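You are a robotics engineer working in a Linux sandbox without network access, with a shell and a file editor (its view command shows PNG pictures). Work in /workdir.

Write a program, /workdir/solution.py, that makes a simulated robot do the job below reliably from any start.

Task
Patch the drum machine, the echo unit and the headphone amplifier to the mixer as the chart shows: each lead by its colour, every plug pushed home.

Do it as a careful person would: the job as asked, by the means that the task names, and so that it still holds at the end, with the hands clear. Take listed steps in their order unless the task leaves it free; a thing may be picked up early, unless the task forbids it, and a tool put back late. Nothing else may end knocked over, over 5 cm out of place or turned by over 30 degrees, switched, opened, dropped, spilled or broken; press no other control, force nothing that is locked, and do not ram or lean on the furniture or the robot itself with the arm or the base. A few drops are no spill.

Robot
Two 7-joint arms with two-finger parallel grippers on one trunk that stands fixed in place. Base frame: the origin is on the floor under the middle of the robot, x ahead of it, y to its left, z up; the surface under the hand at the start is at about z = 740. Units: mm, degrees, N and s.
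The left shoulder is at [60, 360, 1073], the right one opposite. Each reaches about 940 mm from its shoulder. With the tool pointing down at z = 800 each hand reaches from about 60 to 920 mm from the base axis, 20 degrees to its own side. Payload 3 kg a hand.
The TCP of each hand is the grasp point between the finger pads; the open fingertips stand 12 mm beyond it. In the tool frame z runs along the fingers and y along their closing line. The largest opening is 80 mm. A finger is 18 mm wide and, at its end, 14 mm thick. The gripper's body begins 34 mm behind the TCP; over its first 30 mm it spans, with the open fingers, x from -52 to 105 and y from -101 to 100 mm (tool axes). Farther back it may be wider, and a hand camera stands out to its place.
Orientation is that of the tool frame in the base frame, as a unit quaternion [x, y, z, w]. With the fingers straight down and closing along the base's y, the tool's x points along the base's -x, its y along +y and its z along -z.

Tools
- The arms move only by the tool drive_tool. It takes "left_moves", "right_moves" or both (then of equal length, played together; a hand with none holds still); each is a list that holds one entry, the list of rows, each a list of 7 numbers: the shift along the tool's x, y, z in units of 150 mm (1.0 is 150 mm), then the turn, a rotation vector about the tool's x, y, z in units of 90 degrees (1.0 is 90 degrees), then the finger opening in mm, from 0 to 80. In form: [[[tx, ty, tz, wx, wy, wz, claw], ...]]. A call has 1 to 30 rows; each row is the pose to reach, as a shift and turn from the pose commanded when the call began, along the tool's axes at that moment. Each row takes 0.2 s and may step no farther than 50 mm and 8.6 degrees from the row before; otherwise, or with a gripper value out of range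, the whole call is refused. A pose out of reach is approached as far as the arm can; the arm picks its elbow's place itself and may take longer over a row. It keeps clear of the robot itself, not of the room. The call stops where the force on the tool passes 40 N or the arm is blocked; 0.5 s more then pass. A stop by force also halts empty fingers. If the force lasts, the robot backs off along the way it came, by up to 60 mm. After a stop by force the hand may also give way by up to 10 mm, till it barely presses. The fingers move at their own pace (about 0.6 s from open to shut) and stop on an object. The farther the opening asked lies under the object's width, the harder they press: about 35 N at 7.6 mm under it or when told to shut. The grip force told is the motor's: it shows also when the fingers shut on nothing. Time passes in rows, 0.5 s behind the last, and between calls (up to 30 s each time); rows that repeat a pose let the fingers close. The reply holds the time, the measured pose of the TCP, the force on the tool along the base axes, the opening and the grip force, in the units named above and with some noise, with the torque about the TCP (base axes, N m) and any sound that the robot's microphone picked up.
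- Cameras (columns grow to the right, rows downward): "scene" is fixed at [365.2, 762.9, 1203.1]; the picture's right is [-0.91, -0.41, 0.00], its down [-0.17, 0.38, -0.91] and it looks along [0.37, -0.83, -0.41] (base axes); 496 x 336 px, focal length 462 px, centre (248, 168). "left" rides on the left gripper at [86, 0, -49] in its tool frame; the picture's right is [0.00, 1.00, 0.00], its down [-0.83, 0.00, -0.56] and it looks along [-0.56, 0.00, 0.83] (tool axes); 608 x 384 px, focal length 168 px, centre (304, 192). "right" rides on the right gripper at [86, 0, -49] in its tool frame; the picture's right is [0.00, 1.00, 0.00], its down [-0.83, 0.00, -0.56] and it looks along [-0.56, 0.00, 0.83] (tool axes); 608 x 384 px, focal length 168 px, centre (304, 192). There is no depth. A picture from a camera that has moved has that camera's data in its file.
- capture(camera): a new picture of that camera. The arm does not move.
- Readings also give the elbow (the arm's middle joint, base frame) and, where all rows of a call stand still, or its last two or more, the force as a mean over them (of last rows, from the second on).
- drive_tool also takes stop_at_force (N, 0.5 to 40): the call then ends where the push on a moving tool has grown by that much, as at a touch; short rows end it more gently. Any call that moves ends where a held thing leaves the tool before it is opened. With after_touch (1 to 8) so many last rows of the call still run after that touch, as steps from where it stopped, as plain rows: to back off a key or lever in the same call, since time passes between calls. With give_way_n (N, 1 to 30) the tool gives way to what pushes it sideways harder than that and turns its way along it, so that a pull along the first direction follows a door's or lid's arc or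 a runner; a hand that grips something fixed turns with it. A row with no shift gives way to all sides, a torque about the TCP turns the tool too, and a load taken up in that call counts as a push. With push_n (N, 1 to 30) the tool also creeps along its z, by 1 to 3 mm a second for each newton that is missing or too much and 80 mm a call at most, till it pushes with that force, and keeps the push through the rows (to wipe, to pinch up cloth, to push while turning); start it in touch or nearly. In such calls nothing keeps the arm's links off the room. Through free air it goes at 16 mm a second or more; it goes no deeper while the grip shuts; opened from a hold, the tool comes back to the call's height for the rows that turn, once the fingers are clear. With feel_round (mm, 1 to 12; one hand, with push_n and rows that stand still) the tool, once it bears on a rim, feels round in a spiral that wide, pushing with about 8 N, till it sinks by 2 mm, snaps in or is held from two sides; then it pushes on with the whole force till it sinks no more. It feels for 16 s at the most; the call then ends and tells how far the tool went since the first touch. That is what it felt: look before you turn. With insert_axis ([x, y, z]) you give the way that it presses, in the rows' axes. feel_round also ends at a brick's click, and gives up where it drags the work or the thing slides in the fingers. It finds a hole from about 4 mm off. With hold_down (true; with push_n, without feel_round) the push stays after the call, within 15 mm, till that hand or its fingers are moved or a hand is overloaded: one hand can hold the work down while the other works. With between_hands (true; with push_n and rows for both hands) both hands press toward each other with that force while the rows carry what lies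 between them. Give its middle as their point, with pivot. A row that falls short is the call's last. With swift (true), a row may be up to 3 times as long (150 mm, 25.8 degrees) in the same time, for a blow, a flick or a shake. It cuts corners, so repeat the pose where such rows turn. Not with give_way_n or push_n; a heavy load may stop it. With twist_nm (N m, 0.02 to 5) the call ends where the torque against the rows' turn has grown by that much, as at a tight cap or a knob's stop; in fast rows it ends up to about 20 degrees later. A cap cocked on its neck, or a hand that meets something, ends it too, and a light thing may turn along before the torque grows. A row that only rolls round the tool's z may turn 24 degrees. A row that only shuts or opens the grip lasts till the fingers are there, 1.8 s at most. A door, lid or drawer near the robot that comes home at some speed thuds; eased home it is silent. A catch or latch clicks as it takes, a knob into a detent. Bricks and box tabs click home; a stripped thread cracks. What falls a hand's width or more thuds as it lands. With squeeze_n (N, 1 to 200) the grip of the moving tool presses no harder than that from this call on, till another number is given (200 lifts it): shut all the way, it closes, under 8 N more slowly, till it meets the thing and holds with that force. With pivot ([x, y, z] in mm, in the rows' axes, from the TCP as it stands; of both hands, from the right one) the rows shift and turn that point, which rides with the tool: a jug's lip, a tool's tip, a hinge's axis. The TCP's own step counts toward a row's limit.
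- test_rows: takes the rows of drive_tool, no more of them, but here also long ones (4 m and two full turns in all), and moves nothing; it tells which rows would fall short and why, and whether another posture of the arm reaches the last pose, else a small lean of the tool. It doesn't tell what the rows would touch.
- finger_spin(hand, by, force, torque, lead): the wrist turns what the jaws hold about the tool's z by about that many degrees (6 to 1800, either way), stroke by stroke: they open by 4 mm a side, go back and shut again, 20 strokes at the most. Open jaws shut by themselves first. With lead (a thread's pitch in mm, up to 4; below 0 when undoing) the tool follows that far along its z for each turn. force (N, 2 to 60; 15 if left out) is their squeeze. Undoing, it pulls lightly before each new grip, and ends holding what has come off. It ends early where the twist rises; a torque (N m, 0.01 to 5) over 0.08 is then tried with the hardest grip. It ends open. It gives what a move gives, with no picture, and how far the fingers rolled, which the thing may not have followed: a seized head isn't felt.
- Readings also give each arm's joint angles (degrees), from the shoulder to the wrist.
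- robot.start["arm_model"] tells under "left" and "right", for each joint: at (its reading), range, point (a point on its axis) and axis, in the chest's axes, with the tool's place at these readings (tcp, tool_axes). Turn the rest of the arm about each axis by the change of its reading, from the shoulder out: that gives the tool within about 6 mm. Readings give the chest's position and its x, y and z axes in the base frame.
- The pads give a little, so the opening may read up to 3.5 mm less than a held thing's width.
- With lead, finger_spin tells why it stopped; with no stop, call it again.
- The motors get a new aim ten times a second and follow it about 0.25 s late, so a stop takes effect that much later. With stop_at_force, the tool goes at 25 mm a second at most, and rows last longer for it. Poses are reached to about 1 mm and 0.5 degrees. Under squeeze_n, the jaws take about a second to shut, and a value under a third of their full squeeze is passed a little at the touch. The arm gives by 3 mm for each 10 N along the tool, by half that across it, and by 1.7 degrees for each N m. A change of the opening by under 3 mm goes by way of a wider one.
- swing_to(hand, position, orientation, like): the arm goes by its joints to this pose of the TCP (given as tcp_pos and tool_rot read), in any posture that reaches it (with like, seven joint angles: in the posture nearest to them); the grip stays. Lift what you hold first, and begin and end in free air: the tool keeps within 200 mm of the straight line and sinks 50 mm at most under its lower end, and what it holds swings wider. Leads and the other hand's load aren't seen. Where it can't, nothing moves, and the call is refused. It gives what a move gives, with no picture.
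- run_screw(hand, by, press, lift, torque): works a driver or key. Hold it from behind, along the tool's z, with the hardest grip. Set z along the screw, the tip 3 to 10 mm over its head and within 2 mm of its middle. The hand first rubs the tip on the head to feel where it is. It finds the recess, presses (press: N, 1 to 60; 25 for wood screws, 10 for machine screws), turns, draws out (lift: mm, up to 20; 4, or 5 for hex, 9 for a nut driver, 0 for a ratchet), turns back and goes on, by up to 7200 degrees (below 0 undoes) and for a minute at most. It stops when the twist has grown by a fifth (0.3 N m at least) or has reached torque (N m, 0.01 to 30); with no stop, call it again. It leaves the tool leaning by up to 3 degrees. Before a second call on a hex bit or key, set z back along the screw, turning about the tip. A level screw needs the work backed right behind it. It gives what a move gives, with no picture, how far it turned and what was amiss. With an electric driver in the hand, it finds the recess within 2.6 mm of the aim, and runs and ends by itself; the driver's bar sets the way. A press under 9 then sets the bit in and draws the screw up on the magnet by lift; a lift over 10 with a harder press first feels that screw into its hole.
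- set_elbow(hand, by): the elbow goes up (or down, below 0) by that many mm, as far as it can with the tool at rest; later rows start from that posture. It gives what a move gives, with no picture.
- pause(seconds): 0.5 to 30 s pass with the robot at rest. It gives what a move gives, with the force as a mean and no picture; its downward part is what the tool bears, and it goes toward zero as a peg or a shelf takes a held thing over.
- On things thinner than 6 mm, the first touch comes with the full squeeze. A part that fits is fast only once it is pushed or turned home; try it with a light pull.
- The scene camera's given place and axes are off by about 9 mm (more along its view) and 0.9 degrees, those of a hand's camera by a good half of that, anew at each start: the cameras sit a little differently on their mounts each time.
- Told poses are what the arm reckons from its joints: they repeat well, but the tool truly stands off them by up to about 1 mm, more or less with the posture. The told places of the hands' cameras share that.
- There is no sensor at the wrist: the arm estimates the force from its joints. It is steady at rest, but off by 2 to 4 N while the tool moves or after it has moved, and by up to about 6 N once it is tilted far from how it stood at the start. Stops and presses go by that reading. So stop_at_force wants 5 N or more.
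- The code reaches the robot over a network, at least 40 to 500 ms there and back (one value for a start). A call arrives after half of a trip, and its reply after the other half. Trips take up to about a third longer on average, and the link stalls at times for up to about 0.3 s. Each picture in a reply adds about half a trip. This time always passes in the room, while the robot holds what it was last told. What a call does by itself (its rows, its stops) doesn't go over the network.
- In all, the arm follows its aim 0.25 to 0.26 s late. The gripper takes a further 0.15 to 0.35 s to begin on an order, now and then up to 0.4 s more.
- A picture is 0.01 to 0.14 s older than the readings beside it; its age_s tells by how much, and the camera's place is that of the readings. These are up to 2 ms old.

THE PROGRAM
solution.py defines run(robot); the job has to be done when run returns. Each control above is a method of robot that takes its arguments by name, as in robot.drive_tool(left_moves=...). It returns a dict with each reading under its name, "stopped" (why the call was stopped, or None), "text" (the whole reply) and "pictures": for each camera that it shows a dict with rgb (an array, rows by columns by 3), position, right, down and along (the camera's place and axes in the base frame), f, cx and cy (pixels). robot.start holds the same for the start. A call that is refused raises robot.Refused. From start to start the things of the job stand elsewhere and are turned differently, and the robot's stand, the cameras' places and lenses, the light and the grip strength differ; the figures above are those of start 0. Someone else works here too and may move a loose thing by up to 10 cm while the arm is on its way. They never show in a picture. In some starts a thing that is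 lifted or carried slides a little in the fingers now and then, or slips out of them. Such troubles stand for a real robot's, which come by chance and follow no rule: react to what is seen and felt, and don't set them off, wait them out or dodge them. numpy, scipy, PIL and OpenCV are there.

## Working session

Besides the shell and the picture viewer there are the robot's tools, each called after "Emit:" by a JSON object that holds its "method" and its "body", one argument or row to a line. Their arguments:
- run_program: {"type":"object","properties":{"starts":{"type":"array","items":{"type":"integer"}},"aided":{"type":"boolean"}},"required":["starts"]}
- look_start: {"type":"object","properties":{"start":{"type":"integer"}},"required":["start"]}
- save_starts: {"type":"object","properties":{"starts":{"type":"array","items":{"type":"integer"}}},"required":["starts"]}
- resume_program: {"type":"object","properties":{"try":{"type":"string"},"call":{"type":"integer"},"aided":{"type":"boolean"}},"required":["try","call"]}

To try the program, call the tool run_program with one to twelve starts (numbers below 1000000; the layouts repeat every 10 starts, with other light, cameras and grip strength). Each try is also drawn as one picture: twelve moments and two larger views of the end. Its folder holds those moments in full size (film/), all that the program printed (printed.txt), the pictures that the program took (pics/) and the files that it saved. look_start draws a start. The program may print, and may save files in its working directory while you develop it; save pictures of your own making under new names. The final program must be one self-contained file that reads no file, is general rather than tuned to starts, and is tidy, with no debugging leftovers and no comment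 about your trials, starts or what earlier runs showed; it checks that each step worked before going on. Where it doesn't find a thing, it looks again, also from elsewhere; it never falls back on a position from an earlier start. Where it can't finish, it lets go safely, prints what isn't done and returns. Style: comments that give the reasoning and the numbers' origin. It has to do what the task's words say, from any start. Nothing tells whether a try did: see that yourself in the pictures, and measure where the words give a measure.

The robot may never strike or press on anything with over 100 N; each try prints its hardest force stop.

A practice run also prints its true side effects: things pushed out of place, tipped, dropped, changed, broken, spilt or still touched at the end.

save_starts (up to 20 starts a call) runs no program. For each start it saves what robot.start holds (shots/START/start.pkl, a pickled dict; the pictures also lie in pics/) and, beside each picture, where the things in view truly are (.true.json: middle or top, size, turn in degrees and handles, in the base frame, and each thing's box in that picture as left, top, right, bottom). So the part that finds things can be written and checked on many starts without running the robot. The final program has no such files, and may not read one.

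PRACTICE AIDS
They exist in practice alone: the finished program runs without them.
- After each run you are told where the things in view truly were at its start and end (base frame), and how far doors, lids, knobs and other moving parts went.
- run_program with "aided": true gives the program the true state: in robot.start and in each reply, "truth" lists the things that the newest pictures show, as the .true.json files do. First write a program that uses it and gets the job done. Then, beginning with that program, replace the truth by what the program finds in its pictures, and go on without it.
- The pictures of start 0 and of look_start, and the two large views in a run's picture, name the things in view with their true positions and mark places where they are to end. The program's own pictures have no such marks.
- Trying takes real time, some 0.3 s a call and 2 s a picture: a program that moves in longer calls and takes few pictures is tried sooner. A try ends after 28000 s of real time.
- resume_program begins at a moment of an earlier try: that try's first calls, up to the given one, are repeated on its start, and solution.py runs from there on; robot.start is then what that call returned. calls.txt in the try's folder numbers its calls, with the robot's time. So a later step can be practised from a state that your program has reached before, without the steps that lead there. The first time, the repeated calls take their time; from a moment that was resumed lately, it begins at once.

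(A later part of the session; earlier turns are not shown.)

```bash
cd /workdir && cat src/b_boxes.py z_dev.py seg.py t24.py
```

```text
# ---------------------------------------------------------------- the four boxes

# Panels as measured in rectified pictures, from the panel's middle: u toward the back, v to the left.
# tint is the panel's colour as a share of the colour of its jacks' collars.
BOX_DEPTH = 136.0
PANELS = {
    "drum machine": dict(width=166.0, height=45.0, tint=(1.10, 1.10, 0.95), jacks={
        "KICK": (45.0, -16.3), "HAT": (45.0, -58.3), "SNARE": (2.0, -16.3), "TOM": (2.0, -58.3)}),
    "mixer": dict(width=238.0, height=50.5, tint=(0.50, 0.53, 0.58), jacks={
        "CH 1": (45.0, 96.8), "CH 3": (45.0, 51.8), "SEND": (45.0, -43.5), "LEFT": (45.0, -91.5),
        "CH 2": (2.0, 96.8), "CH 4": (2.0, 51.8), "RETURN": (2.0, -43.5), "RIGHT": (2.0, -91.5)}),
    "echo unit": dict(width=78.0, height=45.0, tint=(0.22, 0.66, 0.63), jacks={
        "IN": (45.0, 0.0), "OUT": (2.0, 0.0)}),
    "headphone amp": dict(width=86.0, height=45.0, tint=(0.22, 0.22, 0.23), jacks={
        "LEFT": (45.0, 0.0), "RIGHT": (2.0, 0.0)}),
}
ROW_GAP = 43.0


class Box:
    def __init__(self, name, middle, yaw):
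        self.name, self.middle, self.yaw = name, np.array(middle, float), yaw
        self.panel = PANELS[name]
        self.half = np.array([BOX_DEPTH, self.panel["width"]]) / 2

    def place(self, u, v, w=0.0):
        """A point of the panel's frame in the room."""
        return self.middle + turn(UP, self.yaw) @ [u, v, w]

    def local(self, points):
        return (np.asarray(points, float) - self.middle) @ turn(UP, self.yaw)

    def jack(self, label):
        return self.place(*self.panel["jacks"][label])

    def distance(self, points):
        """From the casing; below 0 inside it."""
        q = self.local(points)
        d = np.concatenate([np.abs(q[..., :2]) - self.half, q[..., 2:]], -1)
        return np.linalg.norm(np.maximum(d, 0), axis=-1) + np.minimum(d.max(-1), 0)

    def corners(self, grow=0.0):
        low = DESK - self.middle[2]
        return np.array([self.place(a * (self.half[0] + grow), b * (self.half[1] + grow), w)
                         for a in (-1, 1) for b in (-1, 1) for w in (low, grow)])


def jack_likeness(top_view, step):
    """A jack is a dark 5 mm hole in an evenly bright 14 mm collar; lettering is not even all round."""
    smooth = cv2.GaussianBlur(top_view, (0, 0), 0.7 / step)
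    around = [ndimage.shift(smooth, 4.7 / step * heading(a)[:2], order=1, mode="nearest") for a in range(0, 360, 30)]
    low, high = np.min(around, 0), np.max(around, 0)
    return (low - smooth - 0.5 * (high - low)) / (high + 20.0)


def find_jacks(view, z, middle, reach, step=1.0):
    """Jacks on the level z within reach (x, y) of middle."""
    points = grid(np.arange(-reach[0], reach[0], step), np.arange(-reach[1], reach[1], step), [0.0])[:, :, 0]
    points = points + [middle[0], middle[1], z]
    score = jack_likeness(view.sample(view.grey, points), step)
    return points[(score > 0.04) & (score == ndimage.maximum_filter(score, int(9 / step)))]


def centre_jack(view, guess, reach=5.0):
    """The hole's middle on the level of guess, to a tenth of a millimetre or two, or None."""
    step = 0.25
    span = np.arange(-reach - 5, reach + 5.01, step)
    points = grid(span, span, [0.0])[:, :, 0] + guess
    if not view.sees(points[::len(span) - 1, ::len(span) - 1]).all():
        return None
    radius = np.linalg.norm(grid(*[np.arange(-5, 5.01, step)] * 2), axis=-1)
    pattern = cv2.GaussianBlur((radius > 2.3).astype(np.float32), (0, 0), 0.8 / step)
    match = cv2.matchTemplate(view.sample(view.grey, points), pattern, cv2.TM_CCOEFF_NORMED,
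                              mask=(radius <= 5).astype(np.float32))
    match = np.nan_to_num(match, nan=0.0, posinf=0.0, neginf=0.0)
    peak = np.unravel_index(match.argmax(), match.shape)
    if match[peak] < 0.75 or min(peak) == 0 or max(peak) == len(match) - 1:
        return None
    weight = np.maximum(match - 0.93 * match[peak], 0)
    weight[np.linalg.norm(grid(*[np.arange(len(match))] * 2) - peak, axis=-1) > 6] = 0
    return guess + np.append(np.array(ndimage.center_of_mass(weight)) * step - reach, 0.0)


def collar_colour(view, jack):
    return np.median(view.sample(view.rgb, [jack + 4.7 * heading(a) for a in range(0, 360, 45)]), 0)


def panel_name(view, back, front):
    """Which box a column of two jacks belongs to, by the panel's colour beside them."""
    side = np.cross(UP, unit(back - front))
    beside = [j + s * side for j in (back, front) for s in (-14, -11, 11, 14)]
    tint = np.median(view.sample(view.rgb, beside), 0) / (collar_colour(view, back) + 1)

    def unlike(name):
        d = np.log(tint + 0.05) - np.log(np.array(PANELS[name]["tint"]) + 0.05)
        return abs(d.mean()) + 2 * d.std()
    name = min(PANELS, key=unlike)
    return name if unlike(name) < 0.7 else None


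def fit_box(name, found):
    """The panel's pose that puts its jacks on the places found, {label: point}."""
    model = np.array([complex(*PANELS[name]["jacks"][label]) for label in found])
    seen = np.array([complex(*p[:2]) for p in found.values()])
    spin = np.vdot(model - model.mean(), seen - seen.mean())
    middle = seen.mean() - model.mean() * spin / abs(spin)
    return Box(name, [middle.real, middle.imag, np.mean([p[2] for p in found.values()])], np.degrees(np.angle(spin)))


def boxes_in(view):
    """Each column of two jacks proposes a pose for its box; it counts if it explains most of that box's jacks."""
    columns = {}
    for back, front in itertools.permutations(find_jacks(view, DESK + 47, view.eye + [90, 0, 0], (190, 330)), 2):
        if abs(np.linalg.norm(back - front) - ROW_GAP) < 5 and abs(bearing(back - front)) < 35:
            columns.setdefault(panel_name(view, back, front), []).append((back, front))
    columns.pop(None, None)
    for name, pairs in columns.items():
        labels, jacks = list(PANELS[name]["jacks"]), np.concatenate(pairs)
        for pair, column in itertools.product(pairs, zip(labels, labels[len(labels) // 2:])):
            found = dict(zip(column, pair))
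            for _ in range(3):
                box = fit_box(name, found)
                for label in labels:
                    gaps = np.linalg.norm(jacks - box.jack(label), axis=1)
                    if gaps.min() < 9:
                        found[label] = jacks[gaps.argmin()]
            if len(found) > len(labels) / 2:
                yield box


def find_boxes(views):
    """For each box, the pose on which most views agree."""
    seen = [box for view in views for box in boxes_in(view)]

    def support(box):
        return sum(max(25 - np.linalg.norm(b.middle - box.middle), 0) for b in seen if b.name == box.name)
    return {box.name: box for box in sorted(seen, key=support)}


def calibrate(views, boxes):
    """Both cameras' mounting errors and colour casts, and the boxes' poses, from the jacks seen from all sides."""
    names = list(boxes)
    x = np.concatenate([np.zeros(12)] + [[*boxes[n].middle, boxes[n].yaw] for n in names])
    # The mounts are off by some 5 mm and half a degree, more along the view.
    spread = np.tile([4.0, 4.0, 8.0, 0.7, 0.7, 0.7], 2)

    def unpack(x):
        for view in views:
            view.remount(x[:6] if view.hand == "left" else x[6:12])
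        return {n: Box(n, p[:3], p[3]) for n, p in zip(names, x[12:].reshape(-1, 4))}

    def misfit(x):
        now = unpack(x)
        jacks = {(n, label): now[n].jack(label) for n in names for label in PANELS[n]["jacks"]}
        pixels = [view.project(jacks[key]) - uv for view, key, uv in sights]
        return np.concatenate(pixels + [0.3 * x[:12] / spread])

    for reach, slack in ((14.0, 3.0), (7.0, 1.0), (3.0, 0.3)):
        now, sights = unpack(x), []
        for view, n in itertools.product(views, names):
            for label in PANELS[n]["jacks"]:
                guess = now[n].jack(label)
                sight = guess - view.eye
                if np.linalg.norm(sight) < 330 and unit(sight)[2] < -0.4:
                    hole = centre_jack(view, guess, reach)
                    if hole is not None:
                        sights.append((view, (n, label), view.project(hole)))
        if len(sights) < 30:
            raise Trouble("too few jacks seen to set up the cameras")
        x = least_squares(misfit, x, loss="cauchy", f_scale=slack, max_nfev=25).x
    error = np.median(np.linalg.norm(misfit(x)[:-12].reshape(-1, 2), axis=1))
    if error > 0.8:
        raise Trouble("the pictures of the jacks do not agree")
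    boxes, whites = unpack(x), {}
    if any(abs(box.middle[2] - DESK - box.panel["height"]) > 2.5 for box in boxes.values()):
        raise Trouble("a box was taken for another")
    for hand in HANDS:
        collars = np.array([collar_colour(v, boxes[n].jack(label)) for v, (n, label), _ in sights
                            if v.hand == hand and n != "drum machine"])
        whites[hand] = np.median(collars / collars.mean(1, keepdims=True), 0).astype(np.float32)
    return {"left": x[:6], "right": x[6:12]}, whites, boxes


# ======== development hooks
import pickle, time, traceback
np.set_printoptions(precision=1, suppress=True, linewidth=200)
N = [0]
_print = print
def print(*a):
    with open("log.txt", "a") as f: _print(*a, file=f)
_look = Arms.look
def dump(name, obj):
    pickle.dump(obj, open(name, "wb"))
def vstate(v):
    return dict(rgb=v.rgb.astype(np.uint8), f=v.f, centre=v.centre, told_eye=v.told_eye, told_axes=v.told_axes, hand=v.hand, tcp=v.tcp,
                tool=v.tool, opening=v.opening, white=v.white, eye=v.eye, axes=v.axes)
def look(self, hand, tag=""):
    v = _look(self, hand); N[0] += 1
    import sys
    tag = tag or sys._getframe(1).f_code.co_name.strip("<>")
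    v.truth = self.told.get("truth"); v.name = f"v{N[0]:03d}_{hand[0]}_{tag}"
    dump(v.name + ".pkl", dict(vstate(v), truth=v.truth, told={k: x for k, x in self.told.items() if k not in ("pictures", "arm_model", "truth", "text")}))
    return v
Arms.look = look
def scene(self, tag):
    p = self.arms.call("capture", camera="scene")["pictures"]["scene"]
    cv2.imwrite(f"s{N[0]:03d}_{tag}.png", np.asarray(p["rgb"])[..., ::-1])
def mark(self, tag, *hands, **more):
    T = f"t={self.arms.told['t']:.0f} c={CALLS[0]}"
    if tag == "plans":
        print("  plugs", *[f"{p.middle} b{bearing(p.axis):.0f} z{p.axis[2]:.2f} s{p.score:.2f};" for p in more["plugs"]], "plans", *[f"{c:.1f} {g.tcp} {lean_and_yaw('left', g.axes, 0).round()};" for c, g in more["plans"]], T)
        return
    if tag == "note":
        return print("  note", *hands)
    if tag == "push":
        r = more["reply"]; h = hands[0]
        print("  push", self.arms.pose(h)[0] - more["hole"] - HOLD * UP, r[h + "_ft_force"], "stop" if r["stopped"] else "", "SNAP" if "snap" in str(r.get("heard")) else "", T)
        return
    if tag == "rubbed": print("  rubbed", T)
    if tag in MARKS:
        for h in hands:
            v = self.arms.look(h, tag)
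            near = [t for t in (v.truth or []) if "jack plug" in t["name"] and np.linalg.norm(np.array(t["centre"]) - v.tcp) < 35]
            print(f"  [{v.name} {T} w={self.arms.width(h):.1f} F={self.arms.told[h + '_ft_force']} M={self.arms.told[h + '_wrist_torque']} q3={self.arms.joints(h)[2]}]", *[((np.array(t["centre"]) - v.tcp) @ v.tool, t["yaw"], t["tilt"]) for t in near])
    if tag in SCENES:
        scene(self, tag)
CALLS = [0]
_call = Arms.call
def call(self, control, **a):
    reply = _call(self, control, **a)
    CALLS[0] += 1
    if reply.get("heard") and "snap" not in reply["heard"]: print("  !", reply["heard"], reply["t"], CALLS[0])
    if control == "swing_to": print("  swing", a["hand"], np.array(self.joints(a["hand"])), reply["stopped"])
    return reply
Arms.call = call
_plug_one = Job.plug_one
def plug_one(self, colour, wide):
    print(f"== {colour} {self.open_ends(colour)[0][1]} wide={wide} t={self.arms.told['t']:.0f} c={CALLS[0]} v={N[0]}")
    dump(f"state{CALLS[0]:04d}.pkl", state(self))
    return _plug_one(self, colour, wide)
Job.plug_one = plug_one
def state(job):
    r = job.room
    return dict(boxes={n: (b.middle.tolist(), float(b.yaw)) for n, b in r.boxes.items()}, chart=(r.chart.foot.tolist(), float(r.chart.yaw)), edge=float(r.edge), plugged=dict(r.plugged),
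                mounts={h: m.tolist() for h, m in job.arms.mounts.items()}, whites={h: m.tolist() for h, m in job.arms.whites.items()}, opening={h: float(o) for h, o in job.arms.opening.items()})
def restore(job, d):
    job.room = Room({n: Box(n, *p) for n, p in d["boxes"].items()}, Chart(*d["chart"]), d["edge"]); job.room.plugged = d["plugged"]
    job.arms.mounts = {h: np.array(m) for h, m in d["mounts"].items()}; job.arms.whites = {h: np.array(m, np.float32) for h, m in d["whites"].items()}; job.arms.opening = d["opening"]
for _n in ("free_lead", "rake", "aim", "lay_down"):
    def _w(self, *a, _f=getattr(Job, _n), _n=_n):
        print("  " + _n, *[x.name if isinstance(x, Box) else [p[0] for p in x[::3]] if isinstance(x, list) else x[:, 2] if getattr(x, "shape", 0) == (3, 3) else x for x in a])
        return _f(self, *a)
    setattr(Job, _n, _w)
Job.mark = mark
def saveroom(job):
    r = job.room
    dump("room.pkl", dict(boxes={n: (b.middle, b.yaw) for n, b in r.boxes.items()}, chart=(r.chart.foot, r.chart.yaw), edge=r.edge, mounts=job.arms.mounts, whites=job.arms.whites))
_track = Room.track
def track(self, box, views, lost=False):
    old = np.append(box.middle, box.yaw); _track(self, box, views, lost); d = np.append(box.middle, box.yaw) - old
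    if np.abs(d).max() > 2.5: print("  track", box.name, d)
Room.track = track
MARKS = "trouble lifted".split(); SCENES = "trouble".split()
_survey = Job.survey
def survey(self, shift):
    _survey(self, shift); saveroom(self)
Job.survey = survey
_run = run
def run(robot):
    try:
        _run(robot)
    finally:
        _print(open("log.txt").read().splitlines()[-1][:100])
# seg.py run fromcall tocall [width]
import sys,glob,re
d=glob.glob(f'runs/{sys.argv[1]}*')[0]; on=False; w=int(sys.argv[4]) if len(sys.argv)>4 else 190
for l in open(d+'/log.txt'):
    m=re.match(r'==.* c=(\d+)',l)
    if m: on=int(sys.argv[2])<=int(m[1])<=int(sys.argv[3])
    if on and not l.startswith('  swing') and '_trouble' not in l: print(re.sub(r' +',' ',l.rstrip())[:w])
exec(open('dev.py').read())
import sys
ims=[]
for a in sys.argv[3:]:
    r,n=a.split(':')
    if n.startswith('s'):
        f=glob.glob(glob.glob(f'runs/{r}*')[0]+f'/{n}*.png')[0]; im=cv2.resize(cv2.imread(f)[...,::-1],(608,384)).astype(np.float32)
    else: im=lv(r,f'v{int(n):03d}')[0].rgb.copy()
    cv2.putText(im,a,(2,12),0,0.45,(255,255,0),1); ims.append(im)
sheet(ims,int(sys.argv[1]),scale=float(sys.argv[2]))
```

```bash
cd /workdir && python seg.py 024_start24 0 430 230; ls runs/024_start24 | grep -v pkl | head -40
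```

```text
== yellow HAT wide=False t=30 c=25 v=16
 plugs [831. 55.7 746. ] b-92 z0.00 s0.97; [841.4 386.2 746. ] b87 z0.00 s0.92; plans 3.9 [830. 57.7 757.6] [-19. -6. 0. -84.]; 1.2 [841.4 386.2 753.5] [ 0. -0. 0. 87.]; t=39 c=33
 note spares (1.5,) [841.1 386.9 746. ] 0.9460604624123141 [841.1 386.9 753.5]
 note run up 0.0 [-45.2 16.2 0. ]
 plugs [ 730.9 63.6 1081.7] b-91 z-1.00 s0.87; plans t=110 c=70
 aim left ('drum machine', 'HAT')
 push [ 0.1 -0. 13.5] [0.4, 0.5, 1.2] stop t=136 c=87
 push [-0.8 -0.3 0.8] [1.4, 1.2, 1.4] stop SNAP t=139 c=88
 push [-0.8 -0.3 0.8] [1.0, 1.9, 2.0] stop t=140 c=89
 aim left ('mixer', 'CH 3')
 push [ 0.1 -0.4 4.6] [2.0, 1.9, 1.2] stop t=174 c=111
 push [ 0.1 -0.3 -0.3] [1.4, 1.7, 1.5] stop SNAP t=177 c=112
== red KICK wide=False t=181 c=115 v=28
 plugs [755.8 399. 746. ] b92 z0.00 s0.97; [759.8 68.3 746. ] b-90 z0.00 s0.76; plans 0.5 [755.8 399. 753.5] [ 0. -0. 0. 92.]; 9.7 [761.1 71.5 758. ] [-29. 8. 0. 81.]; t=193 c=123
 note spares (1.5,) [755.5 399.2 746. ] 0.970583841085778 [755.5 399.2 753.5]
 note run up 0.0 [39.9 4.8 0. ]
 plugs [ 727.5 47.9 1082.4] b-91 z-1.00 s0.93; plans t=267 c=162
 aim left ('drum machine', 'KICK')
 push [-0.2 -0.6 7.1] [2.3, 2.4, 0.7] stop t=295 c=181
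 push [-0.3 -0.5 2.7] [1.7, 2.7, 1.1] stop SNAP t=302 c=182
 push [-0.3 -0.5 2.7] [1.9, 3.2, 0.9] stop t=303 c=183
 aim left ('mixer', 'CH 1')
 push [ 0.5 -0.4 5.1] [0.8, 1.6, -0.5] stop t=338 c=206
 push [-0.4 -0.2 0.9] [2.0, 1.6, -0.3] stop SNAP t=345 c=207
 push [-0.4 -0.2 0.9] [1.1, 2.1, 0.4] stop t=346 c=208
== green TOM wide=False t=351 c=211 v=40
 plugs [928.7 355.9 746. ] b81 z0.00 s0.93; [871.3 31.4 746. ] b-98 z0.00 s0.74; plans t=362 c=219
 rake left [array([926.5, 239.6, 752. ]), array([824.9, 256.6, 749. ])]
== green TOM wide=False t=387 c=227 v=44
 plugs [927.2 355.9 746. ] b68 z0.00 s0.90; [871.7 34.2 746. ] b-93 z0.00 s0.87; plans 9.1 [923.7 353.7 758.1] [ 25. -32. 0. -138.]; t=401 c=236
 note spares (1.5,) [927.8 356.7 746. ] 0.957912048866298 None
green lead: the green plug lies less handily than it seemed from afar
== green TOM wide=True t=428 c=250 v=52
 plugs [927.2 355. 746. ] b68 z0.00 s0.91; [871.5 33.8 746. ] b-94 z0.00 s0.87; plans t=458 c=274
 rake left [array([896.8, 147.4, 751.9]), array([793. , 154.1, 749. ])]
== green TOM wide=False t=491 c=282 v=64
 ! pop 498.9 285
 track drum machine [ 67.7 -71.5 0. -22. ]
green lead: no loose green plug in sight
 ! pop 538.4 313
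== green TOM wide=True t=547 c=317 v=78
 track drum machine [ -7. -15.9 0. -5.9]
green lead: no loose green plug in sight
== orange SNARE wide=False t=596 c=349 v=92
 plugs [866. 46.9 746. ] b-127 z0.00 s0.89; plans t=604 c=357
 rake left None
orange lead: the plug lies where the hand cannot get at it
== orange SNARE wide=True t=617 c=364 v=98
 plugs [866.3 47.6 746. ] b-127 z0.00 s0.87; plans t=648 c=388
 rake left None
orange lead: the plug lies where the hand cannot get at it
 ! thud 663.3 393
== orange SNARE wide=True t=668 c=396 v=112
 plugs [867. 48.1 746. ] b-127 z0.00 s0.87; plans t=698 c=420
 rake left None
orange lead: the plug lies where the hand cannot get at it
== blue IN wide=False t=718 c=428 v=126
 plugs [ 761.1 -415. 746. ] b-89 z0.00 s0.95; [763.4 -80.8 746. ] b84 z0.00 s0.95; plans 0.8 [ 761.1 -415. 753.5] [ 0. -0. 0. -89.]; 3.5 [764. -80.9 755.2] [ 0. 4. -0. 84.]; t=727 c=436
 note spares (1.5,) [ 761.1 -414.6 746. ] 0.9638029270040523 [ 761.1 -414.6 753.5]
 note run up 0.0 [22.4 54.2 0. ] [-52.5 -75. 0. ]
 plugs [ 724. -60. 1082.2] b40 z-1.00 s0.90; plans t=802 c=473
 aim right ('echo unit', 'IN')
 push [ 1. -0.4 5. ] [1.1, -0.1, -0.9] stop t=828 c=491
 push [ 0.5 -0.4 0.7] [1.7, -1.4, 0.8] stop SNAP t=835 c=492
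 push [ 0.5 -0.5 0.7] [2.1, -1.3, 0.6] stop t=836 c=493
 aim right ('mixer', 'SEND')
blue lead: SEND of the mixer is not in sight
 lay_down right blue
calls.txt
film
film.png
log.txt
pics
printed.txt
s052_trouble.png
s078_trouble.png
s092_trouble.png
s098_trouble.png
s1005_trouble.png
s1019_trouble.png
s1033_trouble.png
s1047_trouble.png
s1061_trouble.png
s1075_trouble.png
s1089_trouble.png
s1095_trouble.png
s1111_trouble.png
s1125_trouble.png
s112_trouble.png
s1139_trouble.png
s126_trouble.png
s144_trouble.png
s160_trouble.png
s174_trouble.png
s190_trouble.png
s206_trouble.png
s234_trouble.png
s252_trouble.png
s266_trouble.png
s280_trouble.png
s294_trouble.png
s308_trouble.png
s322_trouble.png
s328_trouble.png
s342_trouble.png
s356_trouble.png
s362_trouble.png
s376_trouble.png
```

```bash
cd /workdir && python t24.py 2 1.3 024_start24:s052 024_start24:s078 024_start24:61 024_start24:63 024_start24:65 024_start24:66 && sed -n 272,292p runs/024_start24/calls.txt | cut -c1-200
```

```text
272 455.0 s capture
273 457.6 s drive_tool
274 457.7 s capture
275 475.8 s drive_tool
276 478.2 s drive_tool
277 482.3 s drive_tool
278 483.1 s drive_tool
279 485.1 s drive_tool
280 487.1 s drive_tool
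281 489.3 s drive_tool
282 490.9 s drive_tool
283 495.9 s drive_tool
284 496.7 s drive_tool
285 498.9 s drive_tool
286 499.7 s drive_tool
287 499.8 s capture
288 501.6 s drive_tool
289 501.7 s capture
290 503.6 s drive_tool
291 503.6 s capture
292 505.5 s drive_tool
```

View /workdir/v/a.png

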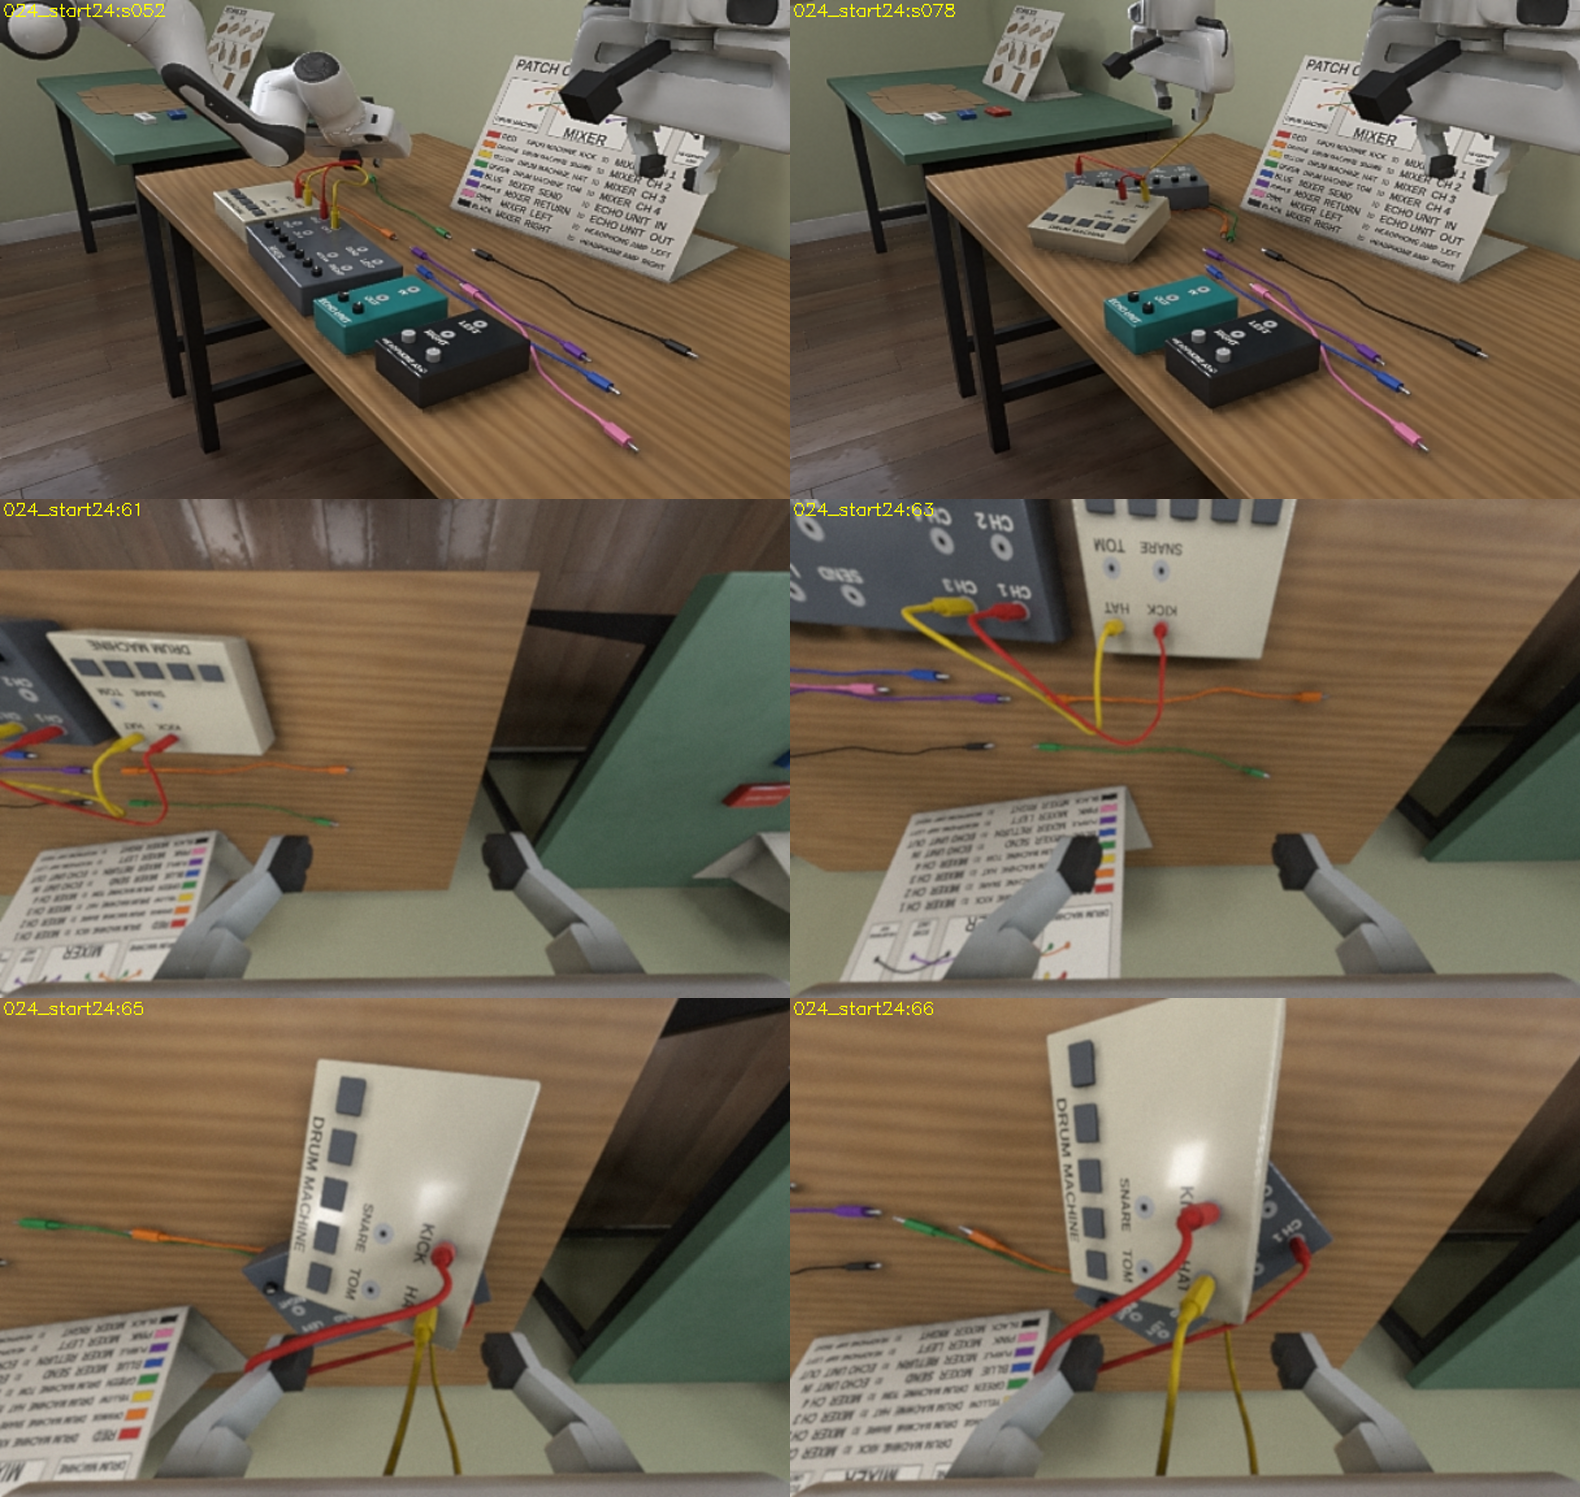

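```bash
cd /workdir && python seg.py 024_start20 0 260 210; echo; python seg.py 024_start25 200 300 210 | head -24; echo;  python seg.py 024_start25 750 1100 210
```

```text
== yellow HAT wide=False t=34 c=25 v=16
 plugs [810.9 -66. 746. ] b-108 z0.00 s0.96; [927.3 245.3 746. ] b75 z0.00 s0.86; plans t=42 c=33
 rake left [array([842.7, -23.8, 752. ]), array([799.5, -9.6, 750.6])]
== yellow HAT wide=False t=64 c=41 v=20
 plugs [780.5 -55.5 746. ] b-110 z0.00 s0.94; [921.9 244.8 746. ] b69 z0.00 s0.88; plans t=77 c=50
 rake left [array([783.6, 28.3, 749.9]), array([853.5, 3.4, 752. ])]
== yellow HAT wide=False t=100 c=58 v=24
 plugs [780.4 -55.7 746. ] b-109 z0.00 s0.94; [921.6 245. 746. ] b69 z0.00 s0.88; plans t=114 c=67
 rake left [array([783.3, 28.1, 749.9]), array([853.3, 3.4, 752. ])]
== yellow HAT wide=False t=136 c=75 v=28
 plugs [780.7 -55.6 746. ] b-110 z0.00 s0.94; [921.8 244.7 746. ] b69 z0.00 s0.88; plans t=150 c=84
 rake left [array([784.1, 28.2, 749.9]), array([853.9, 3. , 752. ])]
== yellow HAT wide=False t=172 c=92 v=32
 plugs [780.5 -55.6 746. ] b-110 z0.00 s0.94; [921.7 244.9 746. ] b69 z0.00 s0.88; plans t=186 c=101
 rake left [array([784. , 28.3, 749.9]), array([853.8, 3. , 752. ])]
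== yellow HAT wide=False t=208 c=109 v=36
 plugs [780.4 -55.5 746. ] b-110 z0.00 s0.93; [921.7 245. 746. ] b69 z0.00 s0.88; plans t=222 c=118
 rake left [array([784.6, 28.2, 749.9]), array([854.2, 2.4, 752. ])]
== yellow HAT wide=False t=245 c=126 v=40
 plugs [797.3 -60.9 746. ] b-119 z0.00 s0.94; [920.9 244.9 746. ] b67 z0.00 s0.89; plans t=259 c=135
 rake left [array([798.4, -4.3, 750.6]), array([838.1, -26.4, 752. ])]
 rubbed t=275 c=140
== yellow HAT wide=False t=281 c=145 v=44
 plugs [807.1 -64.9 746. ] b-115 z0.00 s0.94; [920.9 245.1 746. ] b67 z0.00 s0.88; plans t=295 c=154
 rake left [array([843.6, -26.7, 752. ]), array([802.4, -7.5, 750.6])]
== yellow HAT wide=False t=317 c=162 v=48
 plugs [779.5 -52.7 746. ] b-109 z0.00 s0.92; [922.2 247.1 746. ] b68 z0.00 s0.89; plans t=331 c=171
 rake left [array([781.4, 31.1, 749.9]), array([852.7, 6.8, 751.9])]
== red KICK wide=False t=353 c=179 v=52
 free_lead drum machine 1 49.0
red lead: the drum machine stands on a lead and has no plug yet to lift it by
== red KICK wide=True t=380 c=196 v=58
 free_lead drum machine 1 48.0
red lead: the drum machine stands on a lead and has no plug yet to lift it by
== red KICK wide=True t=428 c=227 v=72
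 free_lead drum machine 1 48.0
red lead: the drum machine stands on a lead and has no plug yet to lift it by
== green TOM wide=False t=474 c=259 v=86
 plugs [870.3 291.7 746. ] b86 z0.00 s0.97; [867.1 -38.7 750. ] b-76 z-0.39 s0.87; plans 8.3 [869.4 291.5 756.9] [ 8. -7. 0. 69.]; t=483 c=267
 note spares (4.7, 1.5) [870.1 291. 746. ] 0.9741596545806319 [869.1 289.2 759.1]
 note run up 30.0 [ 50.6 -44.8 0. ] [-28. 4. 0.]
 plugs [ 729.7 56. 1081.4] b-82 z-1.00 s0.91; plans t=564 c=311
 aim left ('drum machine', 'TOM')
 push [ 0.4 -0.1 6. ] [2.1, -3.3, 0.2] stop t=593 c=331
 push [-2. -0.4 1.1] [-0.4, 0.3, -0.1] stop SNAP t=599 c=332
 push [-1.2 -0.8 0.7] [-1.3, 0.7, 1.8] stop t=601 c=333
 aim left ('mixer', 'CH 4')
 push [ 1.4 -0.1 6.1] [5.1, -1.2, 1.8] stop t=638 c=359
 push [ 0.2 -0.4 0.5] [1.8, -0.7, 0.7] stop SNAP t=648 c=360
 push [ 0.3 -0.4 0.5] [2.4, -0.5, 0.4] stop t=650 c=361

== green TOM wide=False t=358 c=212 v=40
 plugs [911.8 202.9 746. ] b78 z0.00 s0.91; plans t=368 c=220
 rake left [array([921.7, 196.7, 756.9]), array([868.4, 208.3, 755.6])]
== green TOM wide=False t=393 c=228 v=44
 plugs [850.3 208.8 746. ] b99 z0.00 s0.95; plans 1.8 [849.6 208.8 755.4] [ 0. -4. 0. 91.]; t=407 c=237
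 note spares (1.5,) [852.2 209.5 746. ] 0.9108353689767277 None
green lead: the green plug lies less handily than it seemed from afar
== green TOM wide=True t=429 c=249 v=52
 plugs [850.4 208.6 746. ] b100 z0.00 s0.94; plans t=459 c=273
 rake left [array([867.3, 207.4, 755.6]), array([835.3, 202. , 754. ])]
== green TOM wide=False t=487 c=281 v=64
 plugs [817.3 204.2 746. ] b110 z0.00 s0.96; plans 4.2 [816.9 202.1 757.6] [ 20. -0. 0. -79.]; t=501 c=290
 note spares (1.5,) [817.5 206. 746. ] 0.9566115457382083 [817.1 203.8 757.6]
 note run up 0.0 [-38.7 23.9 0. ]
 plugs [ 691.9 63.3 1080.9] b132 z-1.00 s0.92; plans t=569 c=327
 aim left ('drum machine', 'TOM')
 push [ 1.7 0.5 15.5] [-1.3, 0.8, 3.1] stop t=593 c=343
 push [0.3 1.2 2. ] [-0.6, -1.0, 2.6] stop SNAP t=597 c=344
 push [0.3 1.2 2. ] [-2.1, 0.6, 3.9] stop t=598 c=345
 aim left ('mixer', 'CH 4')
 push [1.8 0.8 3.6] [0.3, 0.0, 2.0] stop t=635 c=369
 push [ 1.8 0.8 -0.8] [0.3, -1.3, 1.6] stop SNAP t=638 c=370

== black RIGHT wide=False t=1319 c=753 v=124
black lead: no loose black plug in sight
== black RIGHT wide=True t=1366 c=785 v=138
black lead: no loose black plug in sight
== black RIGHT wide=True t=1411 c=816 v=152
 plugs [ 696.6 -486.9 778.6] b3 z0.06 s0.85; plans t=1439 c=840
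 rake right [array([ 546.1, -478.9, 752. ]), array([ 552.2, -581.7, 749. ])]
== black RIGHT wide=False t=1465 c=847 v=164
 plugs [ 696.5 -486.4 779.6] b4 z0.10 s0.85; plans t=1495 c=871
 rake right [array([ 546.6, -479.7, 751.9]), array([ 552.9, -581.4, 749. ])]
== black RIGHT wide=False t=1521 c=878 v=176
 plugs [ 671. -439.1 822.7] b5 z-0.01 s0.81; plans 3.4 [ 671. -439.1 825.7] [ 0. -0. 0. 13.]; t=1558 c=904
black lead: the black plug is not where it seemed from afar
== black RIGHT wide=True t=1578 c=915 v=192
 plugs [ 696.8 -486.6 778.4] b4 z0.08 s0.85; plans t=1610 c=939
 rake right [array([ 546.5, -479.3, 752. ]), array([ 553.2, -582. , 749. ])]
== black RIGHT wide=False t=1636 c=946 v=204
 plugs [ 640.8 -482. 781.2] b0 z0.04 s0.77; plans t=1668 c=970
 rake right None
black lead: the plug lies where the hand cannot get at it
== black RIGHT wide=True t=1690 c=978 v=218
 plugs [ 696.4 -486.5 778. ] b2 z0.06 s0.84; plans t=1719 c=1002
 rake right [array([ 546.2, -474.9, 751.9]), array([ 549.2, -576.9, 749. ])]
== black RIGHT wide=False t=1746 c=1009 v=230
black lead: no loose black plug in sight
== black RIGHT wide=False t=1819 c=1060 v=252
 plugs [ 866.4 -246.5 759.9] b107 z0.21 s0.70; plans 8.0 [ 866.1 -247.1 762.8] [11. -6. 0. 98.]; t=1827 c=1068
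 note spares (1.5,) [ 876.6 -230.9 746. ] 0.841548341874423 [ 874.8 -233.8 758.2]
 note run up 0.0
 plugs [ 697.5 -64. 1079.8] b-134 z-1.00 s0.88; plans t=1903 c=1112
 aim right ('headphone amp', 'RIGHT')
 push [ 0.1 1.2 17.1] [-1.2, 0.8, 2.5] stop t=1928 c=1129
 push [-0.6 0.9 4.5] [-0.1, 0.8, 4.9] stop SNAP t=1932 c=1130
 push [-0.7 0.9 4.5] [-0.5, 1.4, 4.2] stop t=1934 c=1131
 aim right ('mixer', 'RIGHT')
 push [0.6 0.5 4. ] [1.0, 0.1, 2.8] stop t=1970 c=1155
 push [ 0.7 0.6 -1.5] [0.6, -0.4, 4.7] stop SNAP t=1972 c=1156
All eight leads are patched.
```

```bash
cd /workdir && cat t35.py dev.py; python seg.py 024_start20 820 1100 210; cat runs/024_start20/printed.txt | cut -c1-400
```

```text
exec(open('dev.py').read())
out={}
for s in range(10):
    V,B=survey(s); P={}
    for c in LEAD_COLOURS:
        side=1 if PATCH[c][0][0]=='drum machine' else -1
        P[c]=[p for p in find_plugs(V,B,c,(620,-100 if side>0 else -680,LYING),(940,520 if side>0 else 100,LYING+10),most=4)][:2]
    out[s]={c:[(p.middle,p.axis) for p in P[c]] for c in P}
    line=[]
    for c in PATCH:
        side=1 if PATCH[c][0][0]=='drum machine' else -1
        if not P[c]: line.append(c[:3]+' -'); continue
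        p=max(P[c],key=lambda p:side*p.middle[1]); n=np.cross(UP,p.axis)
        near=[((q.middle-p.middle)@p.axis,(q.middle-p.middle)@n) for d in P if d!=c for q in P[d]]
        near=[f'[{a:.0f},{b:.0f}]' for a,b in near if abs(a)<45 and abs(b)<34]
        line.append(f'{c[:3]} {p.middle[0]:.0f},{p.middle[1]:.0f}'+''.join(near))
    print(s,' | '.join(line))
pickle.dump(out,open('plugs.pkl','wb'))
import glob,pickle,time
exec(''.join(open(f).read() for f in sorted(glob.glob('src/*.py'))))
np.set_printoptions(precision=2,suppress=True,linewidth=170)
def mkview(d,mount=None):
    h=d['cam']; s=d['state']
    return View(d['pic'],h,np.array(s[h+'_tcp_pos']),Rotation.from_quat(s[h+'_tool_rot']).as_matrix(),s[h+'_grip_width'],np.zeros(6) if mount is None else mount[h])
def loadviews(run,mount=None):
    return [mkview(d,mount) for d in (pickle.load(open(f,'rb')) for f in sorted(glob.glob(f'runs/{run}/snap*.pkl'))) if d['cam']!='scene']
def save(f,rgb): cv2.imwrite(f,np.ascontiguousarray(np.clip(rgb,0,255).astype(np.uint8)[...,::-1]))
def ortho(v,z,x0,x1,y0,y1,s=1.,im=None):
    return v.sample(v.rgb if im is None else im,grid(np.arange(x1,x0,-s),np.arange(y1,y0,-s),[z])[:,:,0])
def survey(s):
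    cal=pickle.load(open('cal.pkl','rb'))[s]
    V=loadviews(f'004_start{s}',cal[0])
    for v in V: v.white=cal[2][v.hand]
    return V,{n:Box(n,*p) for n,p in cal[1].items()}
def truths(s):
    import json
    T={}
    for f in glob.glob(f'shots/{s}/pics/*.true.json'):
        for t in json.load(open(f))['things']:
            if 'jack plug' in t['name']: T.setdefault(t['name'].split()[0],set()).add(tuple(t['centre']))
    return T
def lv(run,pat):
    out=[]
    for f in sorted(glob.glob(glob.glob(f'runs/{run}*')[0]+f'/{pat}*.pkl')):
        d=pickle.load(open(f,'rb')); v=View.__new__(View); v.__dict__.update(d); v.rgb=v.rgb.astype(np.float32); v.grey=v.rgb.mean(2); v.cache={}; v.name=f.split('/')[-1][:-4]; out.append(v)
    return out
def lroom(run):
    d=pickle.load(open(glob.glob(f'runs/{run}*')[0]+'/room.pkl','rb'))
    R=Room({n:Box(n,*p) for n,p in d['boxes'].items()},Chart(*d['chart']),d['edge']); R.mounts=d['mounts']; return R
def sheet(ims,cols,f='v/a.png',scale=1.):
    ims=[cv2.resize(np.ascontiguousarray(i,np.float32),None,fx=scale,fy=scale,interpolation=cv2.INTER_CUBIC if scale>1 else cv2.INTER_AREA) for i in ims]
    ims+=[np.zeros_like(ims[0])]*(-len(ims)%cols)
    save(f,np.concatenate([np.concatenate(ims[i:i+cols],1) for i in range(0,len(ims),cols)],0))
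== red KICK wide=False t=1497 c=829 v=158
 free_lead drum machine 1 47.0
 [v163_l_lifted t=1530 c=843 w=0.0 F=[-0.7, -2.1, 3.1] M=[0.32, 0.23, -0.12] q3=25.5]
 [v164_r_lifted t=1530 c=843 w=11.8 F=[1.6, 1.7, -8.2] M=[-0.86, 0.26, -0.06] q3=-8.9]
== red KICK wide=False t=1550 c=854 v=164
 plugs [770.8 271.7 746. ] b82 z0.00 s0.95; [763.2 -55.3 746. ] b-70 z0.00 s0.95; plans 2.9 [770.8 271.7 753.5] [ 0. -0. 0. 74.]; t=1561 c=862
 note spares (4.7, 1.5) [771.3 270.7 746. ] 0.9408165791170111 [771.3 270.7 756.7]
 note run up 0.0
 plugs [ 722.2 59.1 1081.7] b-77 z-1.00 s0.90; plans t=1632 c=899
 aim left ('drum machine', 'KICK')
 push [1.7 0.4 5.1] [1.8, -1.6, 0.0] stop t=1664 c=921
 push [-0.5 -0.2 2.6] [-0.1, 0.0, 9.2] t=1681 c=922
 push [ 1.2 -0.4 -0.6] [3.5, 0.0, 0.6] stop SNAP t=1684 c=923
 aim left ('mixer', 'CH 1')
 push [1.1 0.2 5.9] [1.4, -1.9, 1.3] stop t=1722 c=950
 push [-2.5 -0.6 4.4] [1.0, -2.1, -0.1] stop t=1730 c=951
 push [-2.2 -0.6 4.4] [2.4, -2.2, -0.2] stop t=1731 c=952
 push [-2.3 -0.3 7.3] [-2.0, 0.8, 2.9] stop SNAP t=1738 c=956
== yellow HAT wide=False t=1774 c=979 v=188
 plugs [880.8 367.8 746. ] b36 z0.00 s0.95; [848.9 93. 746. ] b-54 z0.00 s0.92; plans 1.6 [879.9 368.1 756.6] [ 3. -10. 0. 36.]; 2.0 [847.7 94.7 755.9] [-16. -12. 0. -54.]; t=1783 c=987
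 note spares (1.5,) [880.5 366.5 746. ] 0.9376506105133506 [880. 366.2 754.9]
 note run up 0.0
 plugs [ 725.6 59.3 1078.4] b-89 z-1.00 s0.89; plans t=1854 c=1024
 aim left ('drum machine', 'HAT')
 push [ 1.2 -1. 13.5] [0.7, -0.3, 1.1] stop t=1881 c=1042
 push [2.8 1.7 5.2] [1.4, -0.2, 1.2] stop t=1885 c=1043
 push [2.7 1.5 5.1] [1.7, -0.1, -0.1] stop t=1886 c=1044
 push [3.3 1.3 5. ] [0.1, -1.7, 1.4] stop SNAP t=1893 c=1048
 aim left ('mixer', 'CH 3')
 push [ 0.9 -1. 14.9] [0.7, -1.7, 2.1] stop t=1935 c=1076
 push [2.6 0.4 5.4] [0.2, -0.7, 1.8] stop t=1940 c=1077
 push [2.5 0.3 4.8] [0.5, -1.4, 0.5] stop t=1942 c=1078
 push [3. 0.1 7.6] [2.1, -1.2, 0.9] stop SNAP t=1948 c=1082
All eight leads are patched.
All eight leads are patched.
```

```bash
cd /workdir && ls runs/024_start20 | grep -v '^v[01]' | head -70; ls runs/024_start20/film; ls runs/024_start20 | tail -14; python t35.py
```

```text
calls.txt
film
film.png
log.txt
pics
printed.txt
room.pkl
s058_trouble.png
s072_trouble.png
s086_trouble.png
solution.py
state0025.pkl
state0041.pkl
state0058.pkl
state0075.pkl
state0092.pkl
state0109.pkl
state0126.pkl
state0145.pkl
state0162.pkl
state0179.pkl
state0196.pkl
state0227.pkl
state0259.pkl
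state0364.pkl
state0456.pkl
state0550.pkl
state0642.pkl
state0733.pkl
state0829.pkl
state0854.pkl
state0979.pkl
v200_l_aim.pkl
v201_l_aim.pkl
v202_l_aim.pkl
v203_l_aim.pkl
v204_l_aim.pkl
v205_l_scan.pkl
v206_l_scan.pkl
v207_l_scan.pkl
v208_l_scan.pkl
v209_r_scan.pkl
v210_r_scan.pkl
v211_r_scan.pkl
v212_r_scan.pkl
00_0s.png
01_57s.png
02_112s.png
03_194s.png
04_307s.png
05_441s.png
06_709s.png
07_874s.png
08_1083s.png
09_1336s.png
10_1647s.png
11_1986s.png
v199_l_aim.pkl
v200_l_aim.pkl
v201_l_aim.pkl
v202_l_aim.pkl
v203_l_aim.pkl
v204_l_aim.pkl
v205_l_scan.pkl
v206_l_scan.pkl
v207_l_scan.pkl
v208_l_scan.pkl
v209_r_scan.pkl
v210_r_scan.pkl
v211_r_scan.pkl
v212_r_scan.pkl
0 yel 926,247 | red 669,276 | gre 869,292 | ora 802,337 | blu 783,-512 | pur 735,-530 | pin 818,-495[20,-33] | bla 874,-455
1 yel 758,335 | red 673,255 | gre 875,319 | ora 720,345 | blu 764,-531 | pur 800,-509 | pin 841,-548 | bla 715,-435
2 yel 824,391 | red 732,343 | gre 878,374 | ora 771,362 | blu 746,-405 | pur 770,-474 | pin 837,-496 | bla 707,-394[35,-14]
3 yel 822,411 | red 704,438 | gre 908,412 | ora 779,394 | blu 746,-426 | pur 771,-350 | pin 812,-360 | bla 872,-388
4 yel 841,387 | red 755,400 | gre 930,358 | ora 796,405 | blu 761,-416 | pur 784,-354 | pin 709,-489 | bla 886,-410
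5 yel 823,287 | red 740,280 | gre 913,204 | ora 779,229 | blu 726,-541 | pur 792,-434 | pin 811,-559 | bla 876,-229
6 yel 807,354 | red 765,333 | gre 872,316 | ora 791,254 | blu 778,-499[-6,21] | pur 798,-492[7,-20] | pin 853,-424 | bla 766,-600
7 yel 846,236 | red 725,219 | gre 770,304 | ora 809,233 | blu 721,-586 | pur 774,-568 | pin 813,-559 | bla 911,-529
8 yel 786,357 | red 717,314 | gre 855,269 | ora 804,277 | blu 728,-507 | pur 783,-547 | pin 824,-518 | bla 887,-493
9 yel 837,262 | red 733,303 | gre 881,201 | ora 794,220 | blu 741,-551 | pur 777,-603 | pin 824,-522 | bla 877,-531
```

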